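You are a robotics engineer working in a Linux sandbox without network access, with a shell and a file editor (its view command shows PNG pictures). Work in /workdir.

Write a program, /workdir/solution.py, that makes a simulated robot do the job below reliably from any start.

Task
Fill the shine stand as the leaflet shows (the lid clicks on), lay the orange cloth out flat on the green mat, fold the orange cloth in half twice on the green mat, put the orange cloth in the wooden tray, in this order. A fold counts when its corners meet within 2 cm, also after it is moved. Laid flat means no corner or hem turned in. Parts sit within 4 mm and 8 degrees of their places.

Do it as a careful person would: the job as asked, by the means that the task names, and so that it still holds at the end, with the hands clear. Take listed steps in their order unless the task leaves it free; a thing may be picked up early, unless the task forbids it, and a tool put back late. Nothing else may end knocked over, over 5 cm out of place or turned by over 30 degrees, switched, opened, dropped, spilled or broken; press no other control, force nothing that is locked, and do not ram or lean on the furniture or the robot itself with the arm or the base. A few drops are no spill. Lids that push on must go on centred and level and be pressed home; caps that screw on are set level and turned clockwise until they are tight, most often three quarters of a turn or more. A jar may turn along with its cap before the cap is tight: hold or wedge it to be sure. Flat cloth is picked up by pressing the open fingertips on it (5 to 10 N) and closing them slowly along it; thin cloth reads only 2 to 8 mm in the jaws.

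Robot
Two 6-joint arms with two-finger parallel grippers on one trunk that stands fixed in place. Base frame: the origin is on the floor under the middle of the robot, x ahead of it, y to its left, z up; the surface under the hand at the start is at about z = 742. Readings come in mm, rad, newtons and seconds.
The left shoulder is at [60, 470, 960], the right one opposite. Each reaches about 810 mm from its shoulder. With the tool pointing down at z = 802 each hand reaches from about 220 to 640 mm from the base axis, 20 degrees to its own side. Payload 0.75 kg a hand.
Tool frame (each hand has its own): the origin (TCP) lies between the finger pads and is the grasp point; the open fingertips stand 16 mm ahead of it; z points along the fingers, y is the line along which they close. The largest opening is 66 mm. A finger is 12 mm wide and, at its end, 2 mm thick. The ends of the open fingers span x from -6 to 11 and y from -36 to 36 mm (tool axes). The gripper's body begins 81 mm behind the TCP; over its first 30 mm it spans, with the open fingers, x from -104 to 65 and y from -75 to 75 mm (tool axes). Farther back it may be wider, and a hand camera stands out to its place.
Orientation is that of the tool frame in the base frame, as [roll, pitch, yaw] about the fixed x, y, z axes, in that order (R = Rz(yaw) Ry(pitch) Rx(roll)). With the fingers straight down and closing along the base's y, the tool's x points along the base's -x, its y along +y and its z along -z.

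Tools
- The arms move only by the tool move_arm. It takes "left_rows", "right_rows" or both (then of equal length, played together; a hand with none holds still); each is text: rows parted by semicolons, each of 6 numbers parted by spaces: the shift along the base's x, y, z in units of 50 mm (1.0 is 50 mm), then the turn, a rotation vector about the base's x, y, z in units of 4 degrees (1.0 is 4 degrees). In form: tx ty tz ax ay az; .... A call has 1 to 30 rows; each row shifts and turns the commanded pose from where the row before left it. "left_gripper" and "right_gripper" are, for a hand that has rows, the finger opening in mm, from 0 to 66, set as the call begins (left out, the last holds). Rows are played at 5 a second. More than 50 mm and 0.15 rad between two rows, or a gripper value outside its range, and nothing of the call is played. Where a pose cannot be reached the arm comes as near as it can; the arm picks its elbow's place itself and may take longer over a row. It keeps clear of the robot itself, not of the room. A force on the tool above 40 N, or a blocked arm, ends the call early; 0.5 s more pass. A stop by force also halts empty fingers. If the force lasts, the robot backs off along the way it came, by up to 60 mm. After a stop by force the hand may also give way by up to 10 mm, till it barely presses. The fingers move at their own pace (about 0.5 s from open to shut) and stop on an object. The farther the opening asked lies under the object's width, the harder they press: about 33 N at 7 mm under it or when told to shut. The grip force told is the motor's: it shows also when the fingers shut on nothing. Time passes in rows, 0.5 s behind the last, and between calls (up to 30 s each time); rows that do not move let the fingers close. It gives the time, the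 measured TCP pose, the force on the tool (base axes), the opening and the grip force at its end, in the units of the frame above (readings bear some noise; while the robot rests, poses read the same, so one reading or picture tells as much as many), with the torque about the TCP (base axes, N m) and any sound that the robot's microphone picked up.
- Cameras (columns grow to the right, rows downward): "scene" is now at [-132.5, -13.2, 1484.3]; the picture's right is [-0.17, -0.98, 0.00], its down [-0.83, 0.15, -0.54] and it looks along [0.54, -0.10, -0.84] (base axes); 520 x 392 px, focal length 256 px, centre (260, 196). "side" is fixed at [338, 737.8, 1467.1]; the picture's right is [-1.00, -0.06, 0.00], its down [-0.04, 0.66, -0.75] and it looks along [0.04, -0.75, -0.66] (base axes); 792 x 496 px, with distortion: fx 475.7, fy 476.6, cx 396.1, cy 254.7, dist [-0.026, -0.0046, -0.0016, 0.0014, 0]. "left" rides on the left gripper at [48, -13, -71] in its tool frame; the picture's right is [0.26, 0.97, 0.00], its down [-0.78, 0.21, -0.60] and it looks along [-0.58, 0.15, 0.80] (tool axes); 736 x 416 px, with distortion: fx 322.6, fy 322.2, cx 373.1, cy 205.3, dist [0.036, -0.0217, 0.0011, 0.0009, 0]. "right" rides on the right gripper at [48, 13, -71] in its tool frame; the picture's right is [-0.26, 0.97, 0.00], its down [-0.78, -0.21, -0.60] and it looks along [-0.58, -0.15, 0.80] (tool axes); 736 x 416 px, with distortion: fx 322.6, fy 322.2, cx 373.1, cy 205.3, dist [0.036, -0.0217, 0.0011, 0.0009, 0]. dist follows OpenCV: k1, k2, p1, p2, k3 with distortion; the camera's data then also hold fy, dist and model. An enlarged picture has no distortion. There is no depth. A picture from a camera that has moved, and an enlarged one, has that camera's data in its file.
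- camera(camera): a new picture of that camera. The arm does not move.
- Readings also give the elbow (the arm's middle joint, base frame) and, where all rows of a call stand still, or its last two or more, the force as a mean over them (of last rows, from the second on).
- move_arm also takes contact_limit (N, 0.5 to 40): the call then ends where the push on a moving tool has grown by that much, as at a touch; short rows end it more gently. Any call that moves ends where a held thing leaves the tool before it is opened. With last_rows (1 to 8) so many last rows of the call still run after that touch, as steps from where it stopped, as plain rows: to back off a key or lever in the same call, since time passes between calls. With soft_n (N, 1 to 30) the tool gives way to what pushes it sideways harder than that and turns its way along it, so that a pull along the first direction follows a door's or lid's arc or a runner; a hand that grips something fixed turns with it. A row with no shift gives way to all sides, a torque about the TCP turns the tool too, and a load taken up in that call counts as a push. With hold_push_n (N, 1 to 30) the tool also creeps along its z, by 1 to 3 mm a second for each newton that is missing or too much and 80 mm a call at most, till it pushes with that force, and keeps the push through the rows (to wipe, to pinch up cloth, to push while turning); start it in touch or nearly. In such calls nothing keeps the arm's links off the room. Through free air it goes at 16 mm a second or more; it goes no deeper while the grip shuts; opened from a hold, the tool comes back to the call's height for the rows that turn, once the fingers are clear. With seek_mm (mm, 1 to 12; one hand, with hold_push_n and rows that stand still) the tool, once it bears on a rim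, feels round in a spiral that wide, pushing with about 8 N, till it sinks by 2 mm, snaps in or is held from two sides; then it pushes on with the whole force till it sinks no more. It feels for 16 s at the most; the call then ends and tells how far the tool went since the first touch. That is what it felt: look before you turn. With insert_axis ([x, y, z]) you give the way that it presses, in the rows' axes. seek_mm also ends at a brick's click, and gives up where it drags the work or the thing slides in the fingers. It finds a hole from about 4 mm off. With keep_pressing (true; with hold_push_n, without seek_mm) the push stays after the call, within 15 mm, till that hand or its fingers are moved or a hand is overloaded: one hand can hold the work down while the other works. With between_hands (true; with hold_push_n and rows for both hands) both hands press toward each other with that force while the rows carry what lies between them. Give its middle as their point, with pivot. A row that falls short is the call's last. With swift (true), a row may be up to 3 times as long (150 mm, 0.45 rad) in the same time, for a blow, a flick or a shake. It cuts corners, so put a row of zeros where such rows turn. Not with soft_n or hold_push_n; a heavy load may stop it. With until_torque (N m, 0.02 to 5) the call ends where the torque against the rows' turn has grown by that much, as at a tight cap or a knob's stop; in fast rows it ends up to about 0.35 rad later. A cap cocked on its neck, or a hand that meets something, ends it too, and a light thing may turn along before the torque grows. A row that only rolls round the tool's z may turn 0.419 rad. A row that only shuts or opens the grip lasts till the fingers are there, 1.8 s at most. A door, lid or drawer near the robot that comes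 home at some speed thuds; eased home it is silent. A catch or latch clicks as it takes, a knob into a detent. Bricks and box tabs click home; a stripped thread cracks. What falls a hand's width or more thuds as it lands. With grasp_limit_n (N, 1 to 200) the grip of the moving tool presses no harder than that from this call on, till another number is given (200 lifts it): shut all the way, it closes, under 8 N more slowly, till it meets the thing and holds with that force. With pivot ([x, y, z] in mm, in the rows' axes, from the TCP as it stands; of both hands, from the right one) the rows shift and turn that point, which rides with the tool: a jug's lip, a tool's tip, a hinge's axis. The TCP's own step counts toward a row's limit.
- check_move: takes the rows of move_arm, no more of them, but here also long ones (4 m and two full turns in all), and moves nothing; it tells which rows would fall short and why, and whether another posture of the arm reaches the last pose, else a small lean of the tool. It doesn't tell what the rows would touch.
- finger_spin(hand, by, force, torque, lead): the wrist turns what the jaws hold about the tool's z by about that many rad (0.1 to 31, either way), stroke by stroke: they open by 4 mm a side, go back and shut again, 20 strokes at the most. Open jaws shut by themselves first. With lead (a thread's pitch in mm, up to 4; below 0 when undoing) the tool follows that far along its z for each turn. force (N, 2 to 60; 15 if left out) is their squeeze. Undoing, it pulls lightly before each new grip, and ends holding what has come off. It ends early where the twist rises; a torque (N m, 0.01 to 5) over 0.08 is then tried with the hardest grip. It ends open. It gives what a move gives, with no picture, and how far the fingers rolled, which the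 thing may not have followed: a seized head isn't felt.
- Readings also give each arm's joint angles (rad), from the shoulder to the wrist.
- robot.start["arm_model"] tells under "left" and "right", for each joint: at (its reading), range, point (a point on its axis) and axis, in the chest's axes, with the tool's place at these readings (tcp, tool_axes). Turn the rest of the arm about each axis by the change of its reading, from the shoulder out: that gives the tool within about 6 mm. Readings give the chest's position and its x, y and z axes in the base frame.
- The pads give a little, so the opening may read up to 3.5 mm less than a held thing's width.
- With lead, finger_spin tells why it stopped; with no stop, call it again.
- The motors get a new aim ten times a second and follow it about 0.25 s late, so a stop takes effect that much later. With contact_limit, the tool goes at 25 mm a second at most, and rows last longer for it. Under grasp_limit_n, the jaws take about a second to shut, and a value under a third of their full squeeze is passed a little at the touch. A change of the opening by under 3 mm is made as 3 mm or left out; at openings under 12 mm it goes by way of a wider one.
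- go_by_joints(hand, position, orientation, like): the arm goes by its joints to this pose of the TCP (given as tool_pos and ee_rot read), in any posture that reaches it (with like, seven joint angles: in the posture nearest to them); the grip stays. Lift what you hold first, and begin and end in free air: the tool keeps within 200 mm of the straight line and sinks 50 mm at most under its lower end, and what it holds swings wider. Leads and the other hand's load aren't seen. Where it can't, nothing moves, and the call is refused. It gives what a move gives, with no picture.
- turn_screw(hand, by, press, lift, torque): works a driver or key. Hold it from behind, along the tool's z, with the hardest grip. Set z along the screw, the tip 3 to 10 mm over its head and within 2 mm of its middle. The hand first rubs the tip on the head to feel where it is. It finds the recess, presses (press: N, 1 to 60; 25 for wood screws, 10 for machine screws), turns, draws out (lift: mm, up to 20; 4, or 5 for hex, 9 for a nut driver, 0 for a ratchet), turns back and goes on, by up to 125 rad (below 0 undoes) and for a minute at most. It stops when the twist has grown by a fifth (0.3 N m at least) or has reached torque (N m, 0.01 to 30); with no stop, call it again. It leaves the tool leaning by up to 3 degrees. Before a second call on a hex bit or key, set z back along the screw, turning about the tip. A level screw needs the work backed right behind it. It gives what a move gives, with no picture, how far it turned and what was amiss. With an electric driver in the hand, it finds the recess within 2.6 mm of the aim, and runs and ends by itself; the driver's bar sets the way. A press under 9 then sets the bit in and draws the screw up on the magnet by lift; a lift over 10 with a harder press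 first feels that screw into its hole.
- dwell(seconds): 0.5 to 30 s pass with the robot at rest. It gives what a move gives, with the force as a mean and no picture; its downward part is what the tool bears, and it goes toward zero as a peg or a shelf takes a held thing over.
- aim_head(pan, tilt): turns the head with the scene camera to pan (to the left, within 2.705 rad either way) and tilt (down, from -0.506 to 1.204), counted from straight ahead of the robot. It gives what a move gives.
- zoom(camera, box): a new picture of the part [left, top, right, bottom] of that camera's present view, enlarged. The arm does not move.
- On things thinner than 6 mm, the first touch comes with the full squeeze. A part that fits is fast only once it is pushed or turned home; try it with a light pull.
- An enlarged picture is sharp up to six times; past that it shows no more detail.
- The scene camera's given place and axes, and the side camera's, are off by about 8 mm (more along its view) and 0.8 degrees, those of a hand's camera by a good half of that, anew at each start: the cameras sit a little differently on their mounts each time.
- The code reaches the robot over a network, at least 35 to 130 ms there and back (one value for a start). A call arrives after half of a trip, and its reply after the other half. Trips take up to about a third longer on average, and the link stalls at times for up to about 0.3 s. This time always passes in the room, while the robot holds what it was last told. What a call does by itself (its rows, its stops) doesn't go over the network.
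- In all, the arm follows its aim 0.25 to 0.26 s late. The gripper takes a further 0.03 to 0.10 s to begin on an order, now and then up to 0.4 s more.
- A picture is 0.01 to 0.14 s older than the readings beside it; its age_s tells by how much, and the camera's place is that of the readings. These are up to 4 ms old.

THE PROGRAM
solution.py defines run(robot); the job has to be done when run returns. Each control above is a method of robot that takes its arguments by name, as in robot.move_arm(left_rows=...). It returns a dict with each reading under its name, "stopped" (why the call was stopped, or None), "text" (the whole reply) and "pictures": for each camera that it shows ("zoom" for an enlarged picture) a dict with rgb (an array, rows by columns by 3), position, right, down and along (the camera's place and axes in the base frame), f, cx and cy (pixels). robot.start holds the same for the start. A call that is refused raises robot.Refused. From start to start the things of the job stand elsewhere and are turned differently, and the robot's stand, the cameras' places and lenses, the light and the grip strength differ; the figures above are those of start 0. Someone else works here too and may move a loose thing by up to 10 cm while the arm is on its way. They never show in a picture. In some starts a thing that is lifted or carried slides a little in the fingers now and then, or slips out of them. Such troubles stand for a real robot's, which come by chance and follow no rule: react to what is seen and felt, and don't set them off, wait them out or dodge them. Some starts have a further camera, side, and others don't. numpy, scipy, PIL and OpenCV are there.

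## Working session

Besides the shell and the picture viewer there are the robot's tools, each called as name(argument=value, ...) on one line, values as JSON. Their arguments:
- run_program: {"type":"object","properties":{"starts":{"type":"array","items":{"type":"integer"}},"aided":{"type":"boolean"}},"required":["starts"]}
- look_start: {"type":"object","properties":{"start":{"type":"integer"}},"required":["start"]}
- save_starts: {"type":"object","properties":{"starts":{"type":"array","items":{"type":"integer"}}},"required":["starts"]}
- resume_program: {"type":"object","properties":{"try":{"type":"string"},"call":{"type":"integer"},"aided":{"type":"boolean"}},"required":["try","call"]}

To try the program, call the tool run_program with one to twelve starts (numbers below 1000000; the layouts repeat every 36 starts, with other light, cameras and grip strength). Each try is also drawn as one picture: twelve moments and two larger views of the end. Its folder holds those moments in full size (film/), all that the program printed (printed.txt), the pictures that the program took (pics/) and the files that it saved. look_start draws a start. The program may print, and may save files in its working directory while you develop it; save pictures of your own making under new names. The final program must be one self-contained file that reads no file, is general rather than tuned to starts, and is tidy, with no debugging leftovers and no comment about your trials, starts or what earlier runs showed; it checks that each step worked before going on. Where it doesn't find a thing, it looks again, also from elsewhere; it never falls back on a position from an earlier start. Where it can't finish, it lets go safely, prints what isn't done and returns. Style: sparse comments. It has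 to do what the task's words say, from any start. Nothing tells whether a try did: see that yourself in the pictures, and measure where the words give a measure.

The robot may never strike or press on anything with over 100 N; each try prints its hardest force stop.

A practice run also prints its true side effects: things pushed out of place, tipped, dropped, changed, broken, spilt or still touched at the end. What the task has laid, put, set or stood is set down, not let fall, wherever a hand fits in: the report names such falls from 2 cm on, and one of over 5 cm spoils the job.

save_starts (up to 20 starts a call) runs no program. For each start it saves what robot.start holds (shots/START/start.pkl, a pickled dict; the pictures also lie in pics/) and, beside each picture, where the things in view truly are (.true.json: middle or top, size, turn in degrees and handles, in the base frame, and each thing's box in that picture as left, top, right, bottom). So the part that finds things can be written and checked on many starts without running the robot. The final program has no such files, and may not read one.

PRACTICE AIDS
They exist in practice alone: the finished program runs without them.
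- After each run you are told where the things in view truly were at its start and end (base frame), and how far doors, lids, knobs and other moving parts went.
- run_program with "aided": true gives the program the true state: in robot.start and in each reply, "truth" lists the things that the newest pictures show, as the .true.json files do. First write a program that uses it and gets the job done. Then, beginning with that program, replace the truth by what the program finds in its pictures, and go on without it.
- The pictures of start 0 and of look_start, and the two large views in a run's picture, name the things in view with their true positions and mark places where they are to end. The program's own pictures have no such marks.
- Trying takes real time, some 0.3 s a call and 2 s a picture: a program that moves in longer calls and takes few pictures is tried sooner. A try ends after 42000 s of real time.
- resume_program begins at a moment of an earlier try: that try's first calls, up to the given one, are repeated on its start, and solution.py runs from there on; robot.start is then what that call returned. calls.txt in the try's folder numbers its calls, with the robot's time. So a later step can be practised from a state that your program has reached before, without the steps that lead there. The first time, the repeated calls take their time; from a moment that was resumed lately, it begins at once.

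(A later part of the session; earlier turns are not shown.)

```bash
cd /workdir && for r in 094 095 096 100 101 102 104; do for d in runs/${r}_start*; do if [ -f $d/log.txt ]; then echo "$d | $(grep -h '^gaps' $d/log.txt | tail -1) | $(grep -h 'RESULT f1' $d/log.txt | tail -1 | cut -c10-) | $(grep -h 'TR held' $d/log.txt | tail -1| cut -c8-) | $(grep -h 'RESULT f2' $d/log.txt | tail -1| cut -c10-) | $(grep -h 'RESULT stow' $d/log.txt | tail -1| cut -c12-24)"; fi; done; done 2>/dev/null | grep -v '|  |  |' | cut -c1-260
```

```text
runs/094_start225 | gaps 1 [[-4,1],[5,-16]] |  xy 11 3d 11 [[4, -9, 2], [3, -10, 2]] |  [26,21] [[24,-4,20],[16,-1,15]] 2.4 |  xy 11 3d 16 [[0,-6,13],[-10,-2,1],[0,-6,1],[-8,1,10]] |  xy 12 3d 12 
runs/094_start254 | gaps 1 [[-7,0],[2,-13]] |  xy 9 3d 9 [[5, -5, 2], [3, -7, 1]] |  [27,22] [[24,-5,16],[20,-2,9]] 2.4 |  xy 11 3d 18 [[-2,-2,18],[-8,-1,1],[1,-1,2],[-8,6,13]] |  xy 14 3d 14 
runs/094_start267 | gaps 1 [[-4,1],[7,-14]] |  xy 10 3d 10 [[8, -4, 2], [6, -7, 2]] |  [26,21] [[23,-5,20],[20,-2,11]] 2.2 |  xy 11 3d 23 [[3,-4,23],[-2,-4,1],[4,-3,2],[-7,0,18]] |  xy 11 3d 12 
runs/094_start268 | gaps 1 [[-8,1],[4,-5]] |  xy 8 3d 8 [[7, -3, 2], [5, -4, 1]] |  [25,18] [[23,-4,17],[21,1,8]] 2.5 |  xy 14 3d 18 [[-4,-5,18],[-2,-3,1],[3,-2,2],[-6,9,12]] |  xy 16 3d 16 
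runs/094_start288 | gaps 1 [[-5,1],[0,-14]] |  xy 10 3d 10 [[5, -6, 2], [-2, -10, 0]] |  [27,24] [[28,-3,19],[23,0,12]] 2.4 |  xy 11 3d 18 [[-2,-4,16],[-10,4,1],[-3,-4,1],[-8,5,11]] |  xy 13 3d 13 
runs/094_start330 | gaps 1 [[-4,1],[6,-14]] |  xy 10 3d 10 [[6, -6, 2], [6, -7, 2]] |  [19,17] [[19,-2,16],[13,1,8]] 2.3 |  xy 20 3d 22 [[-6,-9,15],[-6,-5,1],[3,-5,1],[-15,3,10]] |  xy 16 3d 16 
runs/094_start361 | gaps 1 [[-6,1],[0,-10]] |  xy 6 3d 6 [[5, -2, 2], [0, -6, 1]] |  [24,17] [[23,-1,17],[20,1,10]] 2.3 |  xy 12 3d 14 [[-4,-3,12],[-6,2,1],[-1,-4,1],[-6,7,8]] |  xy 14 3d 14 
runs/094_start363 | gaps 1 [[-9,0],[2,-11]] |  xy 9 3d 9 [[8, -2, 2], [-2, -8, 0]] |  [27,32] [[24,-6,30],[33,-2,2]] 2.2 |  xy 21 3d 22 [[5,-3,4],[2,1,1],[0,-3,1],[4,17,9]] |  xy 32 3d 33 
runs/094_start368 | gaps 1 [[-5,0],[2,-1]] |  xy 13 3d 13 [[3, -12, 2], [8, -5, 0]] |  [10,26] [[8,0,32],[-7,2,28]] 2.4 |  xy 36 3d 37 [[-12,-11,11],[-7,-4,1],[-1,-3,1],[-36,-12,9]] |  xy 31 3d 32 
runs/094_start371 | gaps 1 [[-8,1],[5,-15]] |  xy 11 3d 11 [[6, -7, 2], [3, -10, 1]] |  [25,18] [[23,-4,17],[17,0,8]] 2.5 |  xy 14 3d 16 [[-1,-4,13],[-8,-1,1],[-2,-6,1],[-8,7,9]] |  xy 14 3d 14 
runs/094_start401 | gaps 1 [[-7,1],[-3,-10]] |  xy 9 3d 9 [[8, -3, 2], [-3, -7, 0]] |  [25,20] [[24,-2,19],[22,2,9]] 2.2 |  xy 13 3d 15 [[-1,-3,9],[-2,6,1],[0,-3,1],[-5,9,8]] |  xy 14 3d 14 
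runs/094_start407 | gaps 1 [[-7,1],[2,-14]] |  xy 10 3d 10 [[5, -5, 2], [2, -9, 1]] |  [26,18] [[24,-4,17],[19,-1,8]] 2.5 |  xy 14 3d 17 [[-2,-3,14],[-12,-2,1],[-3,-5,2],[-9,8,9]] |  xy 14 3d 15 
runs/095_start152 | gaps 1 [[-3,1],[2,-13]] |  xy 9 3d 9 [[5, -5, 2], [3, -7, 1]] |  [20,19] [[20,-1,20],[17,1,14]] 2.3 |  xy 14 3d 20 [[2,-5,16],[-11,-3,1],[-4,-6,2],[-12,-2,13]] |  xy 12 3d 12 
runs/095_start260 | gaps 1 [[-5,1],[-1,-10]] |  xy 9 3d 9 [[4, -4, 2], [-2, -8, 0]] |  [22,16] [[22,-2,16],[20,2,10]] 2.3 |  xy 13 3d 15 [[6,-1,8],[-6,4,1],[-1,-3,1],[0,6,7]] |  xy 21 3d 22 
runs/095_start264 | gaps 1 [[-11,1],[0,-9]] |  xy 8 3d 8 [[7, -3, 2], [-2, -7, 0]] |  [27,19] [[23,-6,17],[24,-2,8]] 2.6 |  xy 11 3d 13 [[-1,-2,11],[-8,3,1],[-4,-4,1],[-5,7,8]] |  xy 13 3d 14 
runs/095_start296 | gaps 1 [[-4,2],[-3,-10]] |  xy 8 3d 8 [[5, -5, 2], [-1, -6, 0]] |  [18,17] [[18,-1,17],[14,1,11]] 2.2 |  xy 15 3d 16 [[-4,1,12],[-7,1,1],[-5,-6,1],[-9,8,8]] |  xy 11 3d 12 
runs/095_start300 | gaps 1 [[-7,0],[-6,-8]] |  xy 10 3d 10 [[8, -5, 2], [-9, -2, 0]] |  [28,26] [[25,-5,19],[26,-1,8]] 2.3 |  xy 16 3d 17 [[-3,2,13],[-5,6,1],[-4,-4,1],[-4,12,8]] |  xy 17 3d 18 
runs/095_start332 | gaps 1 [[-6,2],[0,-13]] |  xy 10 3d 10 [[4, -7, 2], [-2, -9, 0]] |  [24,17] [[23,-1,17],[20,2,9]] 2.7 |  xy 11 3d 13 [[-5,-2,12],[-10,3,1],[-3,-3,1],[-7,7,8]] |  xy 12 3d 12 
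runs/095_start336 | gaps 1 [[-6,1],[2,-13]] |  xy 8 3d 8 [[4, -5, 2], [0, -7, 2]] |  [27,18] [[26,-2,18],[23,1,10]] 2.2 |  xy 10 3d 13 [[-5,-5,11],[-9,1,1],[-4,-5,1],[-7,5,8]] |  xy 13 3d 13 
runs/095_start372 | gaps 1 [[-5,1],[0,-11]] |  xy 9 3d 9 [[7, -4, 2], [-1, -8, 0]] |  [24,18] [[22,-5,17],[20,1,8]] 2.4 |  xy 21 3d 24 [[-6,-4,11],[-1,5,1],[2,-4,1],[-13,10,13]] |  xy 11 3d 13 
runs/095_start41 | gaps 1 [[-5,1],[-3,-9]] |  xy 8 3d 9 [[6, -5, 2], [-2, -7, 0]] |  [24,17] [[23,-2,16],[20,1,8]] 2.2 |  xy 14 3d 16 [[-7,-1,13],[-5,6,1],[0,-2,1],[-9,9,9]] |  xy 13 3d 15 
runs/095_start43 | gaps 1 [[-4,0],[4,-15]] |  xy 11 3d 11 [[8, -7, 2], [4, -9, 1]] |  [25,18] [[24,-3,17],[19,0,10]] 2.5 |  xy 14 3d 16 [[-6,-7,13],[-12,-3,1],[-4,-7,2],[-10,6,9]] |  xy 16 3d 16 
runs/095_start44 | gaps 1 [[-5,0],[-6,-11]] |  xy 10 3d 10 [[5, -3, 2], [-6, -7, 0]] |  [24,21] [[24,-1,21],[24,4,12]] 2.5 |  xy 12 3d 13 [[-3,0,10],[-6,7,1],[-3,-4,1],[-4,8,7]] |  xy 12 3d 13 
runs/095_start48 | gaps 1 [[-2,1],[5,-16]] |  xy 10 3d 10 [[0, -8, 2], [3, -9, 1]] |  [22,16] [[22,-1,16],[14,2,15]] 2.3 |  xy 14 3d 15 [[-2,-2,11],[-13,-3,1],[-4,-9,2],[-16,-3,10]] |  xy 13 3d 14 
runs/096_start0 | gaps 1 [[-1,0],[-8,-7]] |  xy 12 3d 12 [[4, -9, 2], [-7, -9, 3]] |  [26,19] [[24,-2,19],[18,2,15]] 2.3 |  xy 15 3d 16 [[1,5,10],[-7,9,1],[0,-2,1],[-12,7,7]] |  xy 11 3d 13 
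runs/096_start1 | gaps 1 [[-6,1],[1,-11]] |  xy 8 3d 8 [[4, -6, 2], [-1, -6, 1]] |  [26,19] [[23,-4,17],[20,-1,10]] 2.5 |  xy 11 3d 17 [[-5,-3,17],[-7,2,1],[-2,-3,1],[-5,8,9]] |  xy 17 3d 17 
runs/096_start10 | gaps 1 [[-7,1],[2,-13]] |  xy 8 3d 8 [[4, -6, 2], [0, -7, 1]] |  [25,18] [[23,-3,18],[19,1,10]] 2.3 |  xy 11 3d 15 [[-1,-3,13],[-7,4,1],[0,-2,1],[-9,6,9]] |  xy 12 3d 13 
runs/096_start11 | gaps 1 [[-6,1],[0,-12]] |  xy 9 3d 9 [[6, -3, 2], [-2, -8, 0]] |  [25,19] [[22,-5,18],[22,0,9]] 2.4 |  xy 10 3d 15 [[-4,-3,13],[-6,5,1],[-1,-3,1],[-5,6,10]] |  xy 12 3d 12 
runs/096_start14 | gaps 1 [[-3,0],[-2,-11]] |  xy 9 3d 9 [[1, -6, 2], [-3, -8, 0]] |  [26,22] [[22,-7,20],[18,-1,16]] 2.6 |  xy 13 3d 17 [[3,0,12],[-9,3,1],[-2,-3,1],[-5,5,9]] |  xy 11 3d 12 
runs/096_start15 | gaps 1 [[-6,1],[8,-15]] |  xy 10 3d 10 [[4, -7, 2], [5, -8, 1]] |  [25,18] [[23,-5,16],[16,-1,11]] 2.3 |  xy 13 3d 20 [[1,-4,18],[-9,-6,1],[-1,-6,1],[-9,5,12]] |  xy 16 3d 16 
runs/096_start17 | gaps 1 [[-7,0],[2,-12]] |  xy 9 3d 9 [[3, -7, 2], [3, -8, 1]] |  [22,18] [[21,-2,17],[16,1,10]] 2.3 |  xy 14 3d 19 [[-3,-3,17],[-10,-4,1],[-2,-3,1],[-12,6,13]] |  xy 15 3d 15 
runs/096_start2 | gaps 1 [[-4,1],[4,-13]] |  xy 10 3d 10 [[5, -8, 2], [4, -9, 1]] |  [28,28] [[23,-7,19],[17,-2,13]] 2.5 |  xy 16 3d 19 [[3,-1,15],[-9,-4,1],[0,-3,1],[-12,4,14]] |  xy 14 3d 14 
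runs/096_start3 | gaps 1 [[-1,0],[4,-12]] |  xy 11 3d 11 [[-4, -9, -2], [4, -8, 0]] |  [24,18] [[22,-3,18],[14,-1,18]] 2.7 |  xy 15 3d 20 [[6,1,15],[-6,-2,1],[1,-1,1],[-9,2,18]] |  xy 14 3d 14 
runs/096_start4 | gaps 1 [[-6,0],[3,-12]] |  xy 7 3d 7 [[3, -5, 2], [2, -6, 2]] |  [27,26] [[24,-4,17],[20,-1,11]] 2.4 |  xy 9 3d 13 [[-4,-4,12],[-10,-4,1],[-6,-9,2],[-11,-1,10]] |  xy 10 3d 11 
runs/096_start6 | gaps 1 [[-3,0],[7,-15]] |  xy 13 3d 13 [[0, -10, 1], [6, -10, 1]] |  [26,18] [[24,-5,16],[15,-1,13]] 2.4 |  xy 12 3d 14 [[-6,-7,11],[-12,-4,1],[-3,-7,1],[-13,-1,8]] |  xy 11 3d 11 
runs/096_start9 | gaps 1 [[-6,0],[2,-13]] |  xy 10 3d 10 [[6, -7, 2], [4, -7, 1]] |  [24,21] [[22,-4,20],[19,0,12]] 2.3 |  xy 14 3d 21 [[3,0,17],[-10,-3,1],[-1,-3,1],[-11,1,15]] |  xy 10 3d 10 
runs/100_start104 | gaps 1 [[-8,2],[-3,-11]] |  xy 11 3d 12 [[7, -8, 2], [0, -9, 1]] |  [23,16] [[23,-1,16],[18,2,10]] 2.3 |  xy 13 3d 15 [[-5,-2,12],[-11,1,1],[-4,-4,2],[-12,6,9]] |  xy 11 3d 11 
runs/100_start12 | gaps 1 [[-10,2],[-1,-10]] |  xy 9 3d 9 [[6, -5, 2], [-3, -6, 0]] |  [26,21] [[23,-5,19],[22,0,10]] 2.2 |  xy 12 3d 14 [[0,-2,11],[-6,2,1],[-2,-4,1],[-7,7,8]] |  xy 13 3d 14 
runs/100_start120 | gaps 1 [[-6,1],[7,-16]] |  xy 10 3d 10 [[5, -7, 2], [4, -9, 1]] |  [27,23] [[26,-3,17],[23,0,7]] 2.3 |  xy 14 3d 15 [[1,-6,10],[-11,-3,1],[-3,-7,2],[-6,7,7]] |  xy 16 3d 16 
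runs/100_start140 | gaps 1 [[-9,1],[-7,-7]] |  xy 8 3d 8 [[7, -2, 2], [-4, -3, 0]] |  [22,13] [[23,0,15],[22,3,9]] 2.4 |  xy 12 3d 14 [[-2,1,8],[1,9,1],[0,-2,1],[-3,10,8]] |  xy 20 3d 20 
runs/100_start156 | gaps 1 [[-13,2],[-2,-5]] |  xy 16 3d 16 [[15, -5, 2], [-8, -3, 0]] |  [24,17] [[22,-3,17],[20,2,17]] 2.5 |  |  xy 17 3d 17 
runs/100_start192 | gaps 1 [[-9,1],[1,-13]] |  xy 10 3d 10 [[1, -6, 2], [-3, -9, 0]] |  [22,15] [[22,0,16],[16,2,15]] 2.5 |  xy 12 3d 16 [[-1,-5,11],[-10,4,1],[-1,-3,2],[-13,-2,8]] |  xy 16 3d 17 
runs/100_start212 | gaps -1 [[-16,1],[5,1]] |  xy 23 3d 23 [[22, 1, -1], [-9, -10, 14]] |  [27,15] [[24,-2,18],[22,9,-1]] 2.4 |  xy 17 3d 18 [[-7,-9,4],[-16,5,1],[-11,-11,1],[-8,6,7]] |  xy 17 3d 18 
runs/100_start32 | gaps 1 [[-6,3],[-6,-10]] |  xy 9 3d 9 [[5, -5, 2], [-4, -8, 0]] |  [21,16] [[22,1,17],[18,2,14]] 2.4 |  xy 17 3d 18 [[-6,0,11],[-5,9,1],[-1,-3,1],[-17,2,8]] |  xy 18 3d 18 
runs/100_start68 | gaps 1 [[-8,2],[-9,-11]] |  xy 9 3d 9 [[3, -6, 3], [-4, -8, 0]] |  [24,17] [[23,-1,17],[18,2,19]] 2.6 |  xy 14 3d 17 [[-4,3,8],[-5,9,1],[-3,-4,1],[-16,1,10]] |  xy 14 3d 16 
runs/100_start84 | gaps 1 [[-5,1],[3,-14]] |  xy 9 3d 10 [[5, -7, 2], [4, -7, 1]] |  [26,20] [[24,-3,18],[19,-1,13]] 2.4 |  xy 12 3d 15 [[-2,-7,11],[-11,-2,1],[-4,-7,2],[-13,-3,9]] |  xy 13 3d 13 
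runs/101_start248 | gaps 1 [[-10,0],[-13,-6]] |  xy 16 3d 16 [[8, -5, 2], [-16, -3, 0]] |  [21,25] [[23,0,17],[21,0,26]] 2.3 |  xy 19 3d 19 [[2,9,7],[-4,14,1],[-5,-5,1],[-6,1,15]] |  xy 18 3d 18 
runs/101_start284 | gaps 1 [[-6,3],[1,-9]] |  xy 7 3d 9 [[5, -4, 5], [-1, -5, 2]] |  [25,18] [[23,-3,17],[21,2,10]] 2.5 |  xy 16 3d 17 [[-6,-8,11],[-5,1,1],[-3,-5,2],[-13,5,11]] |  xy 17 3d 17 
runs/101_start320 | gaps 1 [[-8,1],[-4,-10]] |  xy 9 3d 9 [[8, -3, 2], [-2, -8, 0]] |  [25,23] [[26,-3,17],[23,2,11]] 2.3 |  xy 12 3d 15 [[-3,2,11],[-14,2,1],[-9,-5,1],[-7,7,9]] |  xy 11 3d 12 
runs/101_start356 | gaps 1 [[-13,1],[0,-13]] |  xy 10 3d 10 [[8, -4, 3], [0, -7, 1]] |  [23,17] [[22,-3,17],[20,3,9]] 2.2 |  xy 21 3d 21 [[-9,-4,6],[-4,16,1],[-1,6,1],[-11,3,4]] |  xy 25 3d 26 
runs/101_start392 | gaps 1 [[-8,2],[1,-11]] |  xy 9 3d 9 [[6, -5, 2], [-1, -7, 2]] |  [24,15] [[24,0,15],[19,2,10]] 2.5 |  xy 10 3d 11 [[-8,-3,7],[-12,-1,1],[-6,-7,2],[-12,2,5]] |  xy 13 3d 13 
runs/101_start428 | gaps 1 [[-6,1],[-1,-10]] |  xy 8 3d 8 [[4, -6, 2], [-2, -7, 1]] |  [23,17] [[23,-1,17],[18,0,14]] 2.4 |  xy 10 3d 13 [[-6,-5,12],[-13,-2,1],[-7,-7,2],[-13,2,9]] |  xy 10 3d 12 
runs/101_start480 | gaps 1 [[-3,2],[3,-13]] |  xy 10 3d 10 [[5, -7, 2], [3, -9, 1]] |  [27,17] [[25,-4,16],[20,0,10]] 2.4 |  xy 12 3d 16 [[-2,0,15],[-9,-4,1],[-3,-6,2],[-7,5,10]] |  xy 14 3d 14 
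runs/101_start516 | gaps 1 [[-4,1],[0,-12]] |  xy 7 3d 7 [[5, -3, 2], [-1, -7, 1]] |  [28,26] [[25,-6,19],[23,2,11]] 2.6 |  xy 12 3d 13 [[3,-2,10],[-6,3,1],[-1,-4,1],[-9,2,10]] |  xy 13 3d 14 
runs/101_start552 | gaps 1 [[-10,1],[0,-11]] |  xy 10 3d 10 [[7, -6, 2], [-3, -6, 0]] |  [23,19] [[22,-2,19],[22,1,12]] 2.3 |  xy 9 3d 12 [[-4,0,11],[-7,5,1],[-4,-4,1],[-8,5,8]] |  xy 10 3d 12 
runs/101_start588 | gaps 1 [[-5,1],[-6,-2]] |  xy 10 3d 10 [[3, -9, 3], [7, -3, 0]] |  [18,23] [[16,-2,23],[17,1,14]] 2.6 |  xy 12 3d 18 [[0,-1,18],[-6,-7,2],[-2,-4,3],[-8,5,13]] |  xy 13 3d 14 
runs/101_start624 | gaps 1 [[-9,1],[-4,-9]] |  xy 9 3d 9 [[7, -3, 2], [-6, -4, 0]] |  [27,19] [[25,-3,19],[27,0,9]] 2.4 |  xy 9 3d 11 [[-5,-1,9],[-5,5,1],[-2,-3,1],[-6,5,7]] |  xy 10 3d 11 
runs/102_start452 | gaps 1 [[-4,1],[7,-16]] |  xy 13 3d 13 [[3, -9, 2], [6, -10, 1]] |  [25,19] [[22,-5,17],[15,0,12]] 2.4 |  xy 15 3d 17 [[0,-5,13],[-12,-5,1],[-2,-9,1],[-15,-4,9]] |  xy 9 3d 9 [[
runs/102_start457 | gaps 1 [[-6,1],[-4,-7]] |  xy 9 3d 10 [[7, -5, 2], [-2, -5, 1]] |  [30,23] [[27,-5,17],[25,0,8]] 2.5 |  xy 10 3d 13 [[0,1,11],[-8,1,1],[-2,-3,2],[-6,7,8]] |  xy 13 3d 14 
runs/102_start464 | gaps 1 [[-6,1],[3,-11]] |  xy 8 3d 9 [[6, -5, 2], [4, -6, 1]] |  [24,16] [[23,-2,16],[18,2,8]] 2.4 |  xy 9 3d 17 [[0,-1,15],[-9,-4,1],[-3,-4,1],[-7,4,12]] |  xy 10 3d 10 
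runs/102_start476 | gaps 1 [[-7,1],[-5,-9]] |  xy 9 3d 9 [[8, -2, 3], [-4, -6, 0]] |  [25,19] [[23,-4,18],[23,-1,10]] 2.3 |  xy 10 3d 11 [[-3,0,8],[-5,7,1],[-3,-3,1],[-5,7,6]] |  xy 13 3d 14 
runs/102_start488 | gaps 1 [[-7,2],[3,-11]] |  xy 10 3d 10 [[6, -7, 2], [1, -7, 1]] |  [25,19] [[23,-3,18],[18,0,11]] 2.6 |  xy 13 3d 19 [[-5,-2,19],[-10,-4,1],[-2,-4,1],[-11,6,13]] |  xy 13 3d 13 
runs/102_start493 | gaps 1 [[-21,2],[-13,-4]] |  xy 15 3d 15 [[-8, -3, 4], [-15, -2, -1]] |  [27,26] [[22,-6,18],[24,4,18]] 2.3 |  xy 18 3d 18 [[-1,4,13],[3,16,1],[-1,-2,1],[-5,4,8]] |  xy 23 3d 24 
runs/102_start500 | gaps 1 [[-4,1],[-2,-13]] |  xy 11 3d 11 [[2, -8, 2], [-3, -10, 0]] |  [25,18] [[23,-3,17],[18,1,12]] 2.5 |  xy 11 3d 16 [[-5,-2,13],[-14,3,1],[-6,-5,1],[-13,2,6]] |  xy 14 3d 14 
runs/102_start512 | gaps 1 [[-3,0],[1,-12]] |  xy 9 3d 9 [[6, -6, 2], [2, -5, 2]] |  [19,20] [[17,-2,20],[16,0,14]] 2.5 |  xy 12 3d 15 [[0,-5,13],[-6,2,1],[-2,-5,1],[-11,0,11]] |  xy 13 3d 14 
runs/102_start536 | gaps 1 [[-10,0],[-8,-11]] |  xy 10 3d 10 [[5, -2, 3], [-6, -7, 0]] |  [29,22] [[26,-5,17],[25,-2,16]] 2.5 |  xy 14 3d 17 [[3,-1,11],[-4,11,1],[-1,-3,1],[-8,3,12]] |  xy 18 3d 18 
runs/102_start660 | gaps 1 [[-4,2],[-1,-11]] |  xy 9 3d 9 [[4, -5, 2], [-3, -8, 0]] |  [25,17] [[24,-3,16],[20,0,12]] 2.2 |  xy 11 3d 12 [[-5,-7,6],[-7,4,1],[-2,-3,2],[-12,-3,5]] |  xy 14 3d 15 
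runs/102_start732 | gaps 1 [[-7,1],[-1,-11]] |  xy 8 3d 8 [[2, -6, 2], [-2, -7, 0]] |  [23,19] [[21,-3,19],[20,0,14]] 2.5 |  xy 13 3d 17 [[-1,-7,12],[-8,5,1],[-3,-2,2],[-5,1,8]] |  xy 14 3d 15 
runs/104_start720 | gaps 1 [[-7,1],[6,-17]] |  xy 13 3d 13 [[4, -8, 2], [2, -13, 0]] |  [26,18] [[24,-3,18],[17,0,13]] 2.3 |  xy 11 3d 15 [[0,-5,11],[-9,2,1],[1,-3,1],[-10,0,9]] |  xy 12 3d 12 
runs/104_start721 | gaps 1 [[-5,1],[2,0]] |  xy 17 3d 17 [[6, -9, 2], [13, -10, 2]] |  [10,22] [[7,-1,24],[3,1,15]] 2.2 |  xy 14 3d 16 [[-3,-6,13],[-13,-8,1],[-3,-8,1],[-12,3,9]] |  xy 14 3d 14 
runs/104_start723 | gaps 1 [[-5,1],[9,-16]] |  xy 14 3d 14 [[1, -9, 2], [7, -11, 2]] |  [23,24] [[20,-4,22],[13,-2,14]] 2.4 |  xy 17 3d 19 [[-2,-8,9],[-6,-4,1],[4,-3,1],[-13,0,8]] |  xy 16 3d 16 
runs/104_start725 | gaps 1 [[-11,2],[2,-10]] |  xy 11 3d 11 [[10, -4, 2], [4, -6, 0]] |  [22,16] [[22,-1,16],[18,1,7]] 2.3 |  xy 13 3d 17 [[-3,-2,16],[-10,-4,1],[-2,-4,1],[-12,4,12]] |  xy 14 3d 14 
runs/104_start728 | gaps 1 [[-6,1],[9,-17]] |  xy 12 3d 12 [[6, -8, 2], [6, -9, 0]] |  [28,19] [[25,-5,18],[18,0,12]] 2.4 |  xy 16 3d 16 [[-1,-11,7],[-6,-6,1],[3,-8,1],[-12,-5,5]] |  xy 11 3d 11 
runs/104_start733 | gaps 1 [[-3,1],[2,-12]] |  xy 12 3d 12 [[6, -6, 2], [7, -9, 2]] |  [24,19] [[21,-6,18],[16,0,13]] 2.4 |  xy 13 3d 17 [[0,-2,14],[-11,-3,1],[-3,-3,1],[-13,1,13]] |  xy 12 3d 12 
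runs/104_start735 | gaps 1 [[-4,1],[6,-15]] |  xy 11 3d 11 [[1, -6, 2], [4, -9, 0]] |  [26,20] [[22,-6,18],[17,-2,14]] 2.5 |  xy 11 3d 13 [[-4,-8,11],[-11,-3,1],[-2,-6,2],[-12,-1,8]] |  xy 12 3d 12 
runs/104_start745 | gaps 1 [[-7,1],[2,-13]] |  xy 11 3d 11 [[6, -8, 2], [3, -8, 0]] |  [27,19] [[24,-5,17],[18,-1,8]] 2.5 |  xy 17 3d 17 [[1,-7,5],[-12,-4,1],[-5,-5,2],[-12,3,9]] |  xy 16 3d 17 
runs/104_start752 | gaps 1 [[-5,2],[-1,-11]] |  xy 10 3d 12 [[2, -10, 5], [0, -8, 1]] |  [27,21] [[25,-4,20],[19,0,13]] 2.4 |  xy 13 3d 14 [[-4,-5,12],[-12,-2,1],[-5,-5,2],[-15,0,10]] |  xy 11 3d 13 
runs/104_start768 | gaps 1 [[-5,1],[6,-15]] |  xy 10 3d 10 [[6, -6, 2], [4, -8, 2]] |  [28,25] [[26,-5,19],[21,-1,11]] 2.5 |  xy 14 3d 16 [[2,-5,13],[-8,-4,1],[-1,-3,1],[-10,3,11]] |  xy 14 3d 14 
runs/104_start781 | gaps 1 [[-5,1],[2,-12]] |  xy 11 3d 11 [[4, -10, 2], [5, -8, 0]] |  [26,22] [[23,-5,20],[17,-1,12]] 2.1 |  xy 10 3d 12 [[-5,-9,10],[-12,-5,1],[-4,-6,1],[-14,-4,6]] |  xy 11 3d 12 
runs/104_start788 | gaps 1 [[-5,1],[0,-11]] |  xy 11 3d 11 [[6, -8, 2], [2, -10, 0]] |  [27,20] [[23,-5,18],[19,0,13]] 2.3 |  xy 16 3d 16 [[-1,-7,5],[-13,-4,1],[-3,-6,2],[-17,-2,7]] |  xy 15 3d 15 
```

```bash
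cd /workdir && cat tmp/j.py; cat tmp/j114.py; ls runs/114_start872; cat dev/full_cloth.py
```

```text
import numpy as np
def judge(s,mat,tin,bottle,brush,dauber,lid,c):
    m=np.array([*mat,0.]); goals=[(0.5,375,762),(0.5,280,783),(60.5,350,763),(61,259,801),(0.5,375,774)]
    e=[np.linalg.norm(np.array(p)-m-g) for p,g in zip((tin,bottle,brush,dauber,lid),goals)]
    c=np.array(c,float); d=np.linalg.norm(c[:,None]-c[None],axis=-1).max()
    print(s,'parts %.1f'%max(e),'corners %.1f'%d,'OK' if max(e)<4 and d<=20 else 'FAIL')
import sys; sys.path.insert(0,'tmp')
from j import judge
judge(865,(445,-100),(445,276,762),(445,180,783),(505,250,763),(505,159,801),(445,276,774),[[504,-373,749],[494,-373,746],[497,-374,747],[495,-383,749]])
judge(868,(495,-100),(495,276,762),(495,181,783),(556,251,763),(557,159,801),(495,276,774),[[554,-371,752],[545,-375,746],[550,-375,747],[541,-376,750]])
judge(869,(545,-150),(545,226,762),(545,131,783),(606,201,763),(606,109,801),(545,226,774),[[598,-418,752],[599,-425,746],[601,-426,747],[588,-425,750]])
judge(871,(445,-150),(446,225,762),(445,131,783),(506,200,763),(506,109,801),(446,225,774),[[497,-416,753],[493,-420,746],[495,-422,747],[484,-422,750]])
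judge(872,(495,-200),(495,176,762),(495,81,783),(556,150,763),(556,59,801),(495,176,774),[[557,-478,748],[544,-475,746],[545,-475,748],[551,-494,749]])
judge(876,(545,-200),(546,175,762),(545,81,783),(607,150,763),(606,59,801),(546,175,774),[[594,-466,752],[597,-473,746],[597,-473,748],[589,-478,750]])
judge(877,(545,-150),(545,226,762),(545,130,783),(607,201,763),(606,109,801),(545,226,774),[[604,-425,750],[596,-426,746],[597,-428,747],[589,-428,749]])
judge(879,(495,-150),(495,226,762),(495,131,783),(555,201,763),(556,110,801),(495,226,774),[[554,-420,749],[546,-423,746],[551,-426,746],[541,-431,750]])
judge(880,(545,-150),(545,225,762),(546,131,783),(606,199,763),(606,109,801),(545,225,774),[[606,-424,751],[600,-429,746],[602,-429,748],[596,-427,749]])
judge(889,(545,-150),(547,225,762),(545,131,783),(606,200,763),(606,109,801),(547,225,774),[[601,-424,753],[596,-422,746],[597,-422,748],[592,-431,750]])
judge(896,(595,-150),(595,226,762),(596,131,783),(657,201,763),(657,109,801),(595,226,774),[[647,-419,750],[647,-428,746],[647,-429,748],[641,-430,749]])
calls.txt
film
film.png
pics
printed.txt
solution.py
import sys; sys.path.insert(0,'/workdir/src')
from cloth import *
V={}
def run(robot):
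    P.update(V.get(start_no(),{}))
    try:
        rig,mat=begin(robot); virtual_stand(mat); rig.obstacles=VS; f=Folding(rig,mat); f.fold(); f.put_away(); log('DONE')
    except Trouble as e: log('TROUBLE',e); let_go(rig)
    away(rig)
```

```bash
cd /workdir && sed -n 38,52p runs/114_start873/calls.txt | cut -c1-200; cat runs/114_start873/printed.txt; cat dev/stub_topple2.py; grep -l "STOPPED.*held" runs/*/log.txt | wc -l; grep -h "STOPPED" runs/*/log.txt | cut -d' ' -f3- | cut -c1-60 | sort | uniq -c | sort -rn | head
```

```text
38 55.5 s camera
39 56.4 s move_arm
40 57.4 s move_arm
41 58.4 s move_arm
42 59.9 s move_arm
43 60.7 s move_arm
44 61.7 s move_arm
45 64.8 s move_arm
46 65.7 s go_by_joints
47 67.5 s move_arm
48 67.6 s camera
49 70.3 s move_arm
50 70.4 s zoom
51 70.8 s zoom
52 74.2 s move_arm
Stopped: the wax tin was not found. Not done: fill the shine stand; lay the cloth flat and fold it twice; put the cloth in the tray.
import sys; sys.path.insert(0,'/workdir/src')
from fill import *
# Practice only: lets go of the bottle or the dauber on the way, to rehearse what follows such a slip.
def topple(f,part,seed):
    rig,arm=f.rig,f.arm; rs=np.random.RandomState(seed)
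    for _ in range(4):
        taken=f.take(part)
        if taken: break
        f.withdraw(part.rise)
    grip,goal=taken; rig.move({arm:[arm.aim.shifted((36 if part is f.dauber else 12)*UP)]},step=8,free=False)
    points=np.r_[hand_points(part.width),grip.local(part.points)]; share=rs.uniform(.15,1)
    for _ in range(200):
        p=part.pose.p+(goal.p-part.pose.p)*share; floor=TABLE_Z+(18 if f.fixed[1].covers(p) else 0)
        P=Pose(at_height(p,floor+16),rot((0.5 if part is f.bottle else .15)*towards(rs.uniform(0,6.3)))@(arm.aim@grip.inverse()).R)
        if arm.can_take(P@grip) and arm.can_take((P@grip).shifted(40*UP)) and clearance(P@grip,f.solids(part),points)>5: break
        share=np.clip(share+rs.uniform(-.06,.06),0,1)
    f.travel(P@grip,points,f.solids(part)); rig.move({arm:[arm.aim]},grip=66,rest=4,free=False)
    rig.move({arm:[arm.eased(arm.aim.shifted(part.rise*UP),6)]},step=12,rest=3,free=False); f.withdraw(20)
def run(robot):
    rig,mat=begin(robot); f=Filling(rig,mat); f.find_stand(); n=start_no(); part=f.parts[3+n%2]
    for p in f.parts[:3+n%2]: any(f.put(p) for _ in range(5))
    topple(f,part,n)
    view=f.head_view(f.middle+20*UP,330); t=rig.robot.truth[NAMES[part.kind.name]]
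    log('TOPPLED',part.kind.name,t['centre'],t['tilt']); cv2.imwrite('v_dropped.png',view.rgb[...,::-1])
    try: log('RESULT',any(f.put(part) for _ in range(5)))
    except Trouble as e: log('RESULT',e)
    snap(rig,'stand',f.stand.p+30*UP,260); t=rig.robot.truth.get(NAMES[part.kind.name])
    if t: log('RESULT end',np.array(t['centre'])-TM[0],t['tilt'])
    away(rig)
38
     12 stopped in row 3 (left hand): the held thing left the tool; 
     10 stopped in row 4 (right hand): the force on the tool passed 
      7 stopped in row 3 (right hand): the held thing left the tool;
      5 stopped in row 5 (left hand): the held thing left the tool; 
      4 stopped in row 4 (right hand): the held thing left the tool;
      4 stopped in row 4 (left hand): the held thing left the tool; 
      4 stopped in row 4 (left hand): the force on the tool passed i
      3 stopped in row 22 (left hand): the arm was blocked; the comm
      3 stopped in row 16 (left hand): the arm was blocked; the comm
      2 stopped in row 9 (right hand): the force on the tool passed 
```

View /workdir/runs/114_start873/film.png

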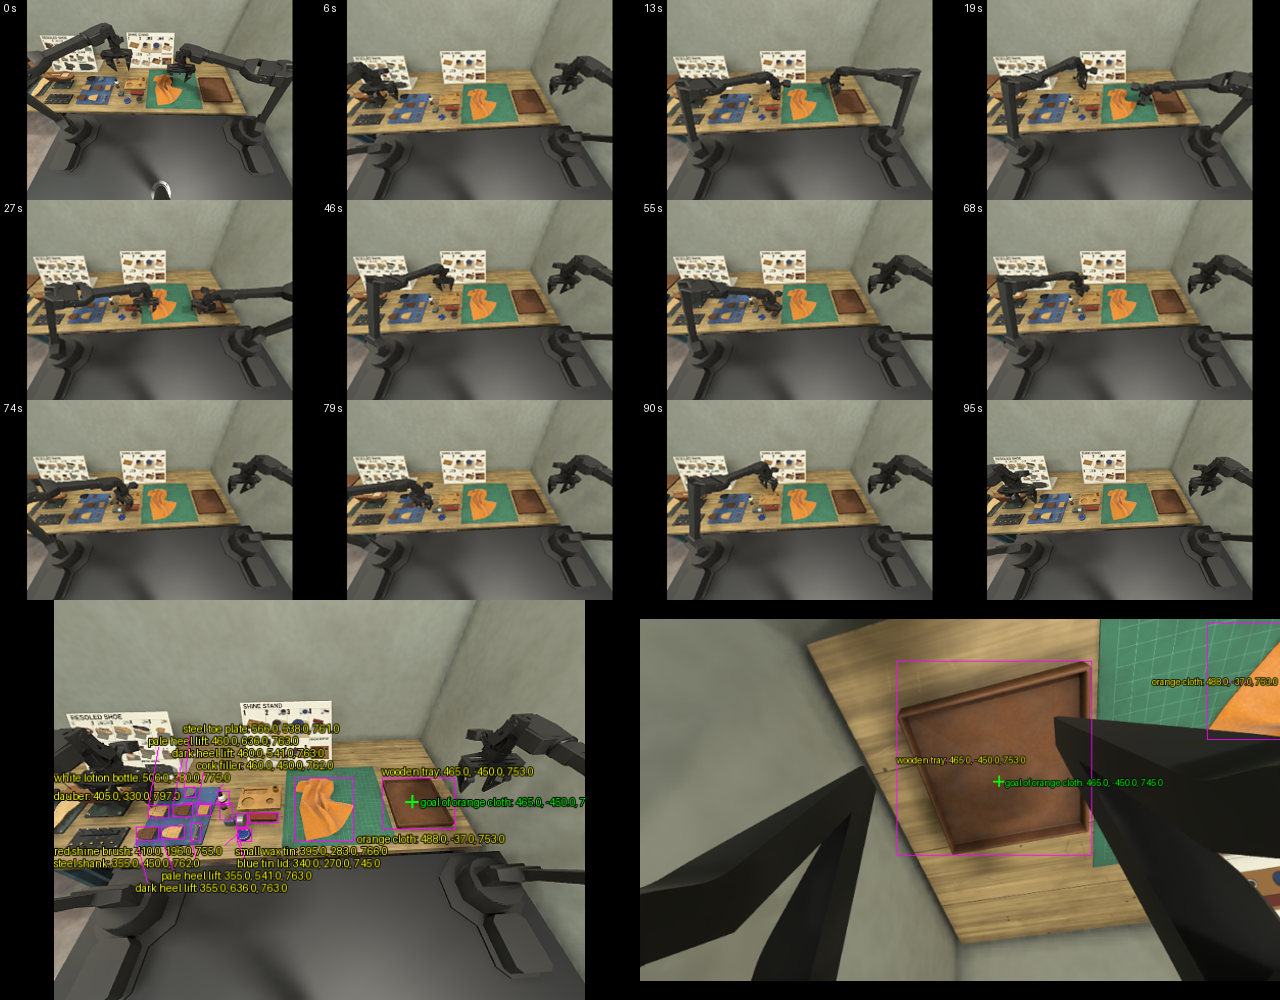

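```bash
cd /workdir && ls runs/114_start873/pics | tail -24 | tr '\n' ' '; cat dev/mont.py; grep -h "STOPPED.*left hand.*held" runs/*/log.txt -B2 | grep -E "plan|in hand|shut|STOPPED" | cut -c1-90 | tail -50
```

```text
035_zoom.json 035_zoom.png 037_left.json 037_left.png 040_left.json 040_left.png 042_zoom.json 042_zoom.png 045_left.json 045_left.png 057_left.json 057_left.png 059_zoom.json 059_zoom.png 060_zoom.json 060_zoom.png 063_left.json 063_left.png 067_left.json 067_left.png 071_left.json 071_left.png 075_left.json 075_left.png import sys,glob,numpy as np,cv2
def mont(ims,out,cols=3,w=None,labels=None):
    w=w or max(i.shape[1] for i in ims)
    ims=[cv2.resize(i,(w,int(i.shape[0]*w/i.shape[1])),interpolation=cv2.INTER_AREA) for i in ims]
    h=max(i.shape[0] for i in ims); rows=-(-len(ims)//cols)
    o=np.zeros((rows*h,cols*w,3),np.uint8)
    for k,i in enumerate(ims):
        if i.ndim==2: i=np.dstack([i]*3)
        i=np.ascontiguousarray(i)
        if labels: cv2.putText(i,str(labels[k]),(4,14),0,.5,(0,0,0),3);cv2.putText(i,str(labels[k]),(4,14),0,.5,(255,255,255),1)
        o[k//cols*h:k//cols*h+i.shape[0],k%cols*w:(k%cols+1)*w]=i
    cv2.imwrite(out,o[...,::-1])
if __name__=='__main__':
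    import os; fs=[f for f in sys.argv[3:] if os.path.exists(f)]
    mont([cv2.imread(f)[...,::-1] for f in fs],'/workdir/tmp/v.png',int(sys.argv[1]),int(sys.argv[2]),[f.split('runs/')[-1].replace('/pics','').replace('_start','s')[:-4] for f in fs])
STOPPED 38 stopped in row 3 (left hand): the held thing left the tool; the commanded pose 
STOPPED 44 stopped in row 3 (left hand): the held thing left the tool; the commanded pose 
STOPPED 11 stopped in row 3 (left hand): the held thing left the tool; the commanded pose 
STOPPED 13 stopped in row 3 (left hand): the held thing left the tool; the commanded pose 
STOPPED 26 stopped in row 3 (left hand): the held thing left the tool; the commanded pose 
  shut 63 ('l', [5.7, 4.0, 7.3], 'F', [-4.2, 3.6, 20.8], 'o', 50.6)
STOPPED 64 stopped in row 2 (left hand): the held thing left the tool; the commanded pose 
  shut 19 l -1.0 0.5 0.0 F0 1 6 o51.0
STOPPED 21 stopped in row 5 (left hand): the held thing left the tool; the commanded pose 
  shut 21 l 0.5 -0.3 -0.6 F0 1 4 o51.0
STOPPED 23 stopped in row 5 (left hand): the held thing left the tool; the commanded pose 
STOPPED 56 stopped in row 3 (left hand): the held thing left the tool; the commanded pose 
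STOPPED 55 stopped in row 3 (left hand): the held thing left the tool; the commanded pose 
STOPPED 57 stopped in row 3 (left hand): the held thing left the tool; the commanded pose 
STOPPED 51 stopped in row 4 (left hand): the held thing left the tool; the commanded pose 
STOPPED 51 stopped in row 4 (left hand): the held thing left the tool; the commanded pose 
STOPPED 57 stopped in row 4 (left hand): the held thing left the tool; the commanded pose 
TR shut [[6,21,3],[290,-16,1],[301,-8,1],[10,5,20]] tip [20,17,8] [30.2, 2.9]
STOPPED 78 stopped in row 3 (left hand): the held thing left the tool; the commanded pose 
TR shut [[-3,-2,-1],[287,-13,1],[291,-12,2],[8,29,-1]] tip [21,16,7] [30.2, 1.9]
STOPPED 84 stopped in row 3 (left hand): the held thing left the tool; the commanded pose 
TR shut [[25,10,12],[285,-16,1],[295,-11,1],[11,17,2]] tip [37,17,8] [30.4, 2.7]
STOPPED 83 stopped in row 3 (left hand): the held thing left the tool; the commanded pose 
  shut 93 l -0.9 -0.1 -2.1 F0 0 2 o33.9
STOPPED 95 stopped in row 13 (left hand): the held thing left the tool; the commanded pose
shut 288 l -0.4 -0.9 1.0 F-1 1 15 o5.5 r -2.0 2.9 2.7 F-2 0 14 o2.3
STOPPED 290 stopped in row 13 (left hand): the held thing left the tool; the commanded pos
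shut 138 l 1.0 1.3 -0.6 F3 -2 10 o0.0 r 0.2 -0.1 -1.2 F-1 0 9 o2.9
STOPPED 139 stopped in row 3 (left hand): the held thing left the tool; the commanded pose
  shut 43 l -0.0 0.8 0.3 F-3 2 4 o51.0
STOPPED 45 stopped in row 5 (left hand): the held thing left the tool; the commanded pose 
  shut 95 l -0.2 0.0 0.3 F-1 0 4 o34.0
STOPPED 97 stopped in row 7 (left hand): the held thing left the tool; the commanded pose 
  shut 103 l -0.2 0.8 -1.0 F0 1 1 o34.1
STOPPED 105 stopped in row 5 (left hand): the held thing left the tool; the commanded pose
  shut 210 l -1.2 0.8 -1.0 F-1 1 2 o34.1
STOPPED 212 stopped in row 4 (left hand): the held thing left the tool; the commanded pose
  shut 21 l 0.3 -0.7 1.4 F-1 1 4 o51.1
STOPPED 23 stopped in row 5 (left hand): the held thing left the tool; the commanded pose 
  shut 84 l 1.4 0.7 -1.9 F-1 0 1 o34.1
STOPPED 86 stopped in row 7 (left hand): the held thing left the tool; the commanded pose 
  shut 19 l -0.8 -0.3 -0.4 F0 0 8 o51.0
STOPPED 21 stopped in row 8 (left hand): the held thing left the tool; the commanded pose 
```

```bash
cd /workdir/runs/114_start873/pics && python3 /workdir/dev/mont.py 2 736 042_zoom.png 059_zoom.png 057_left.png 063_left.png 067_left.png 075_left.png
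```

```text
(no output)
```

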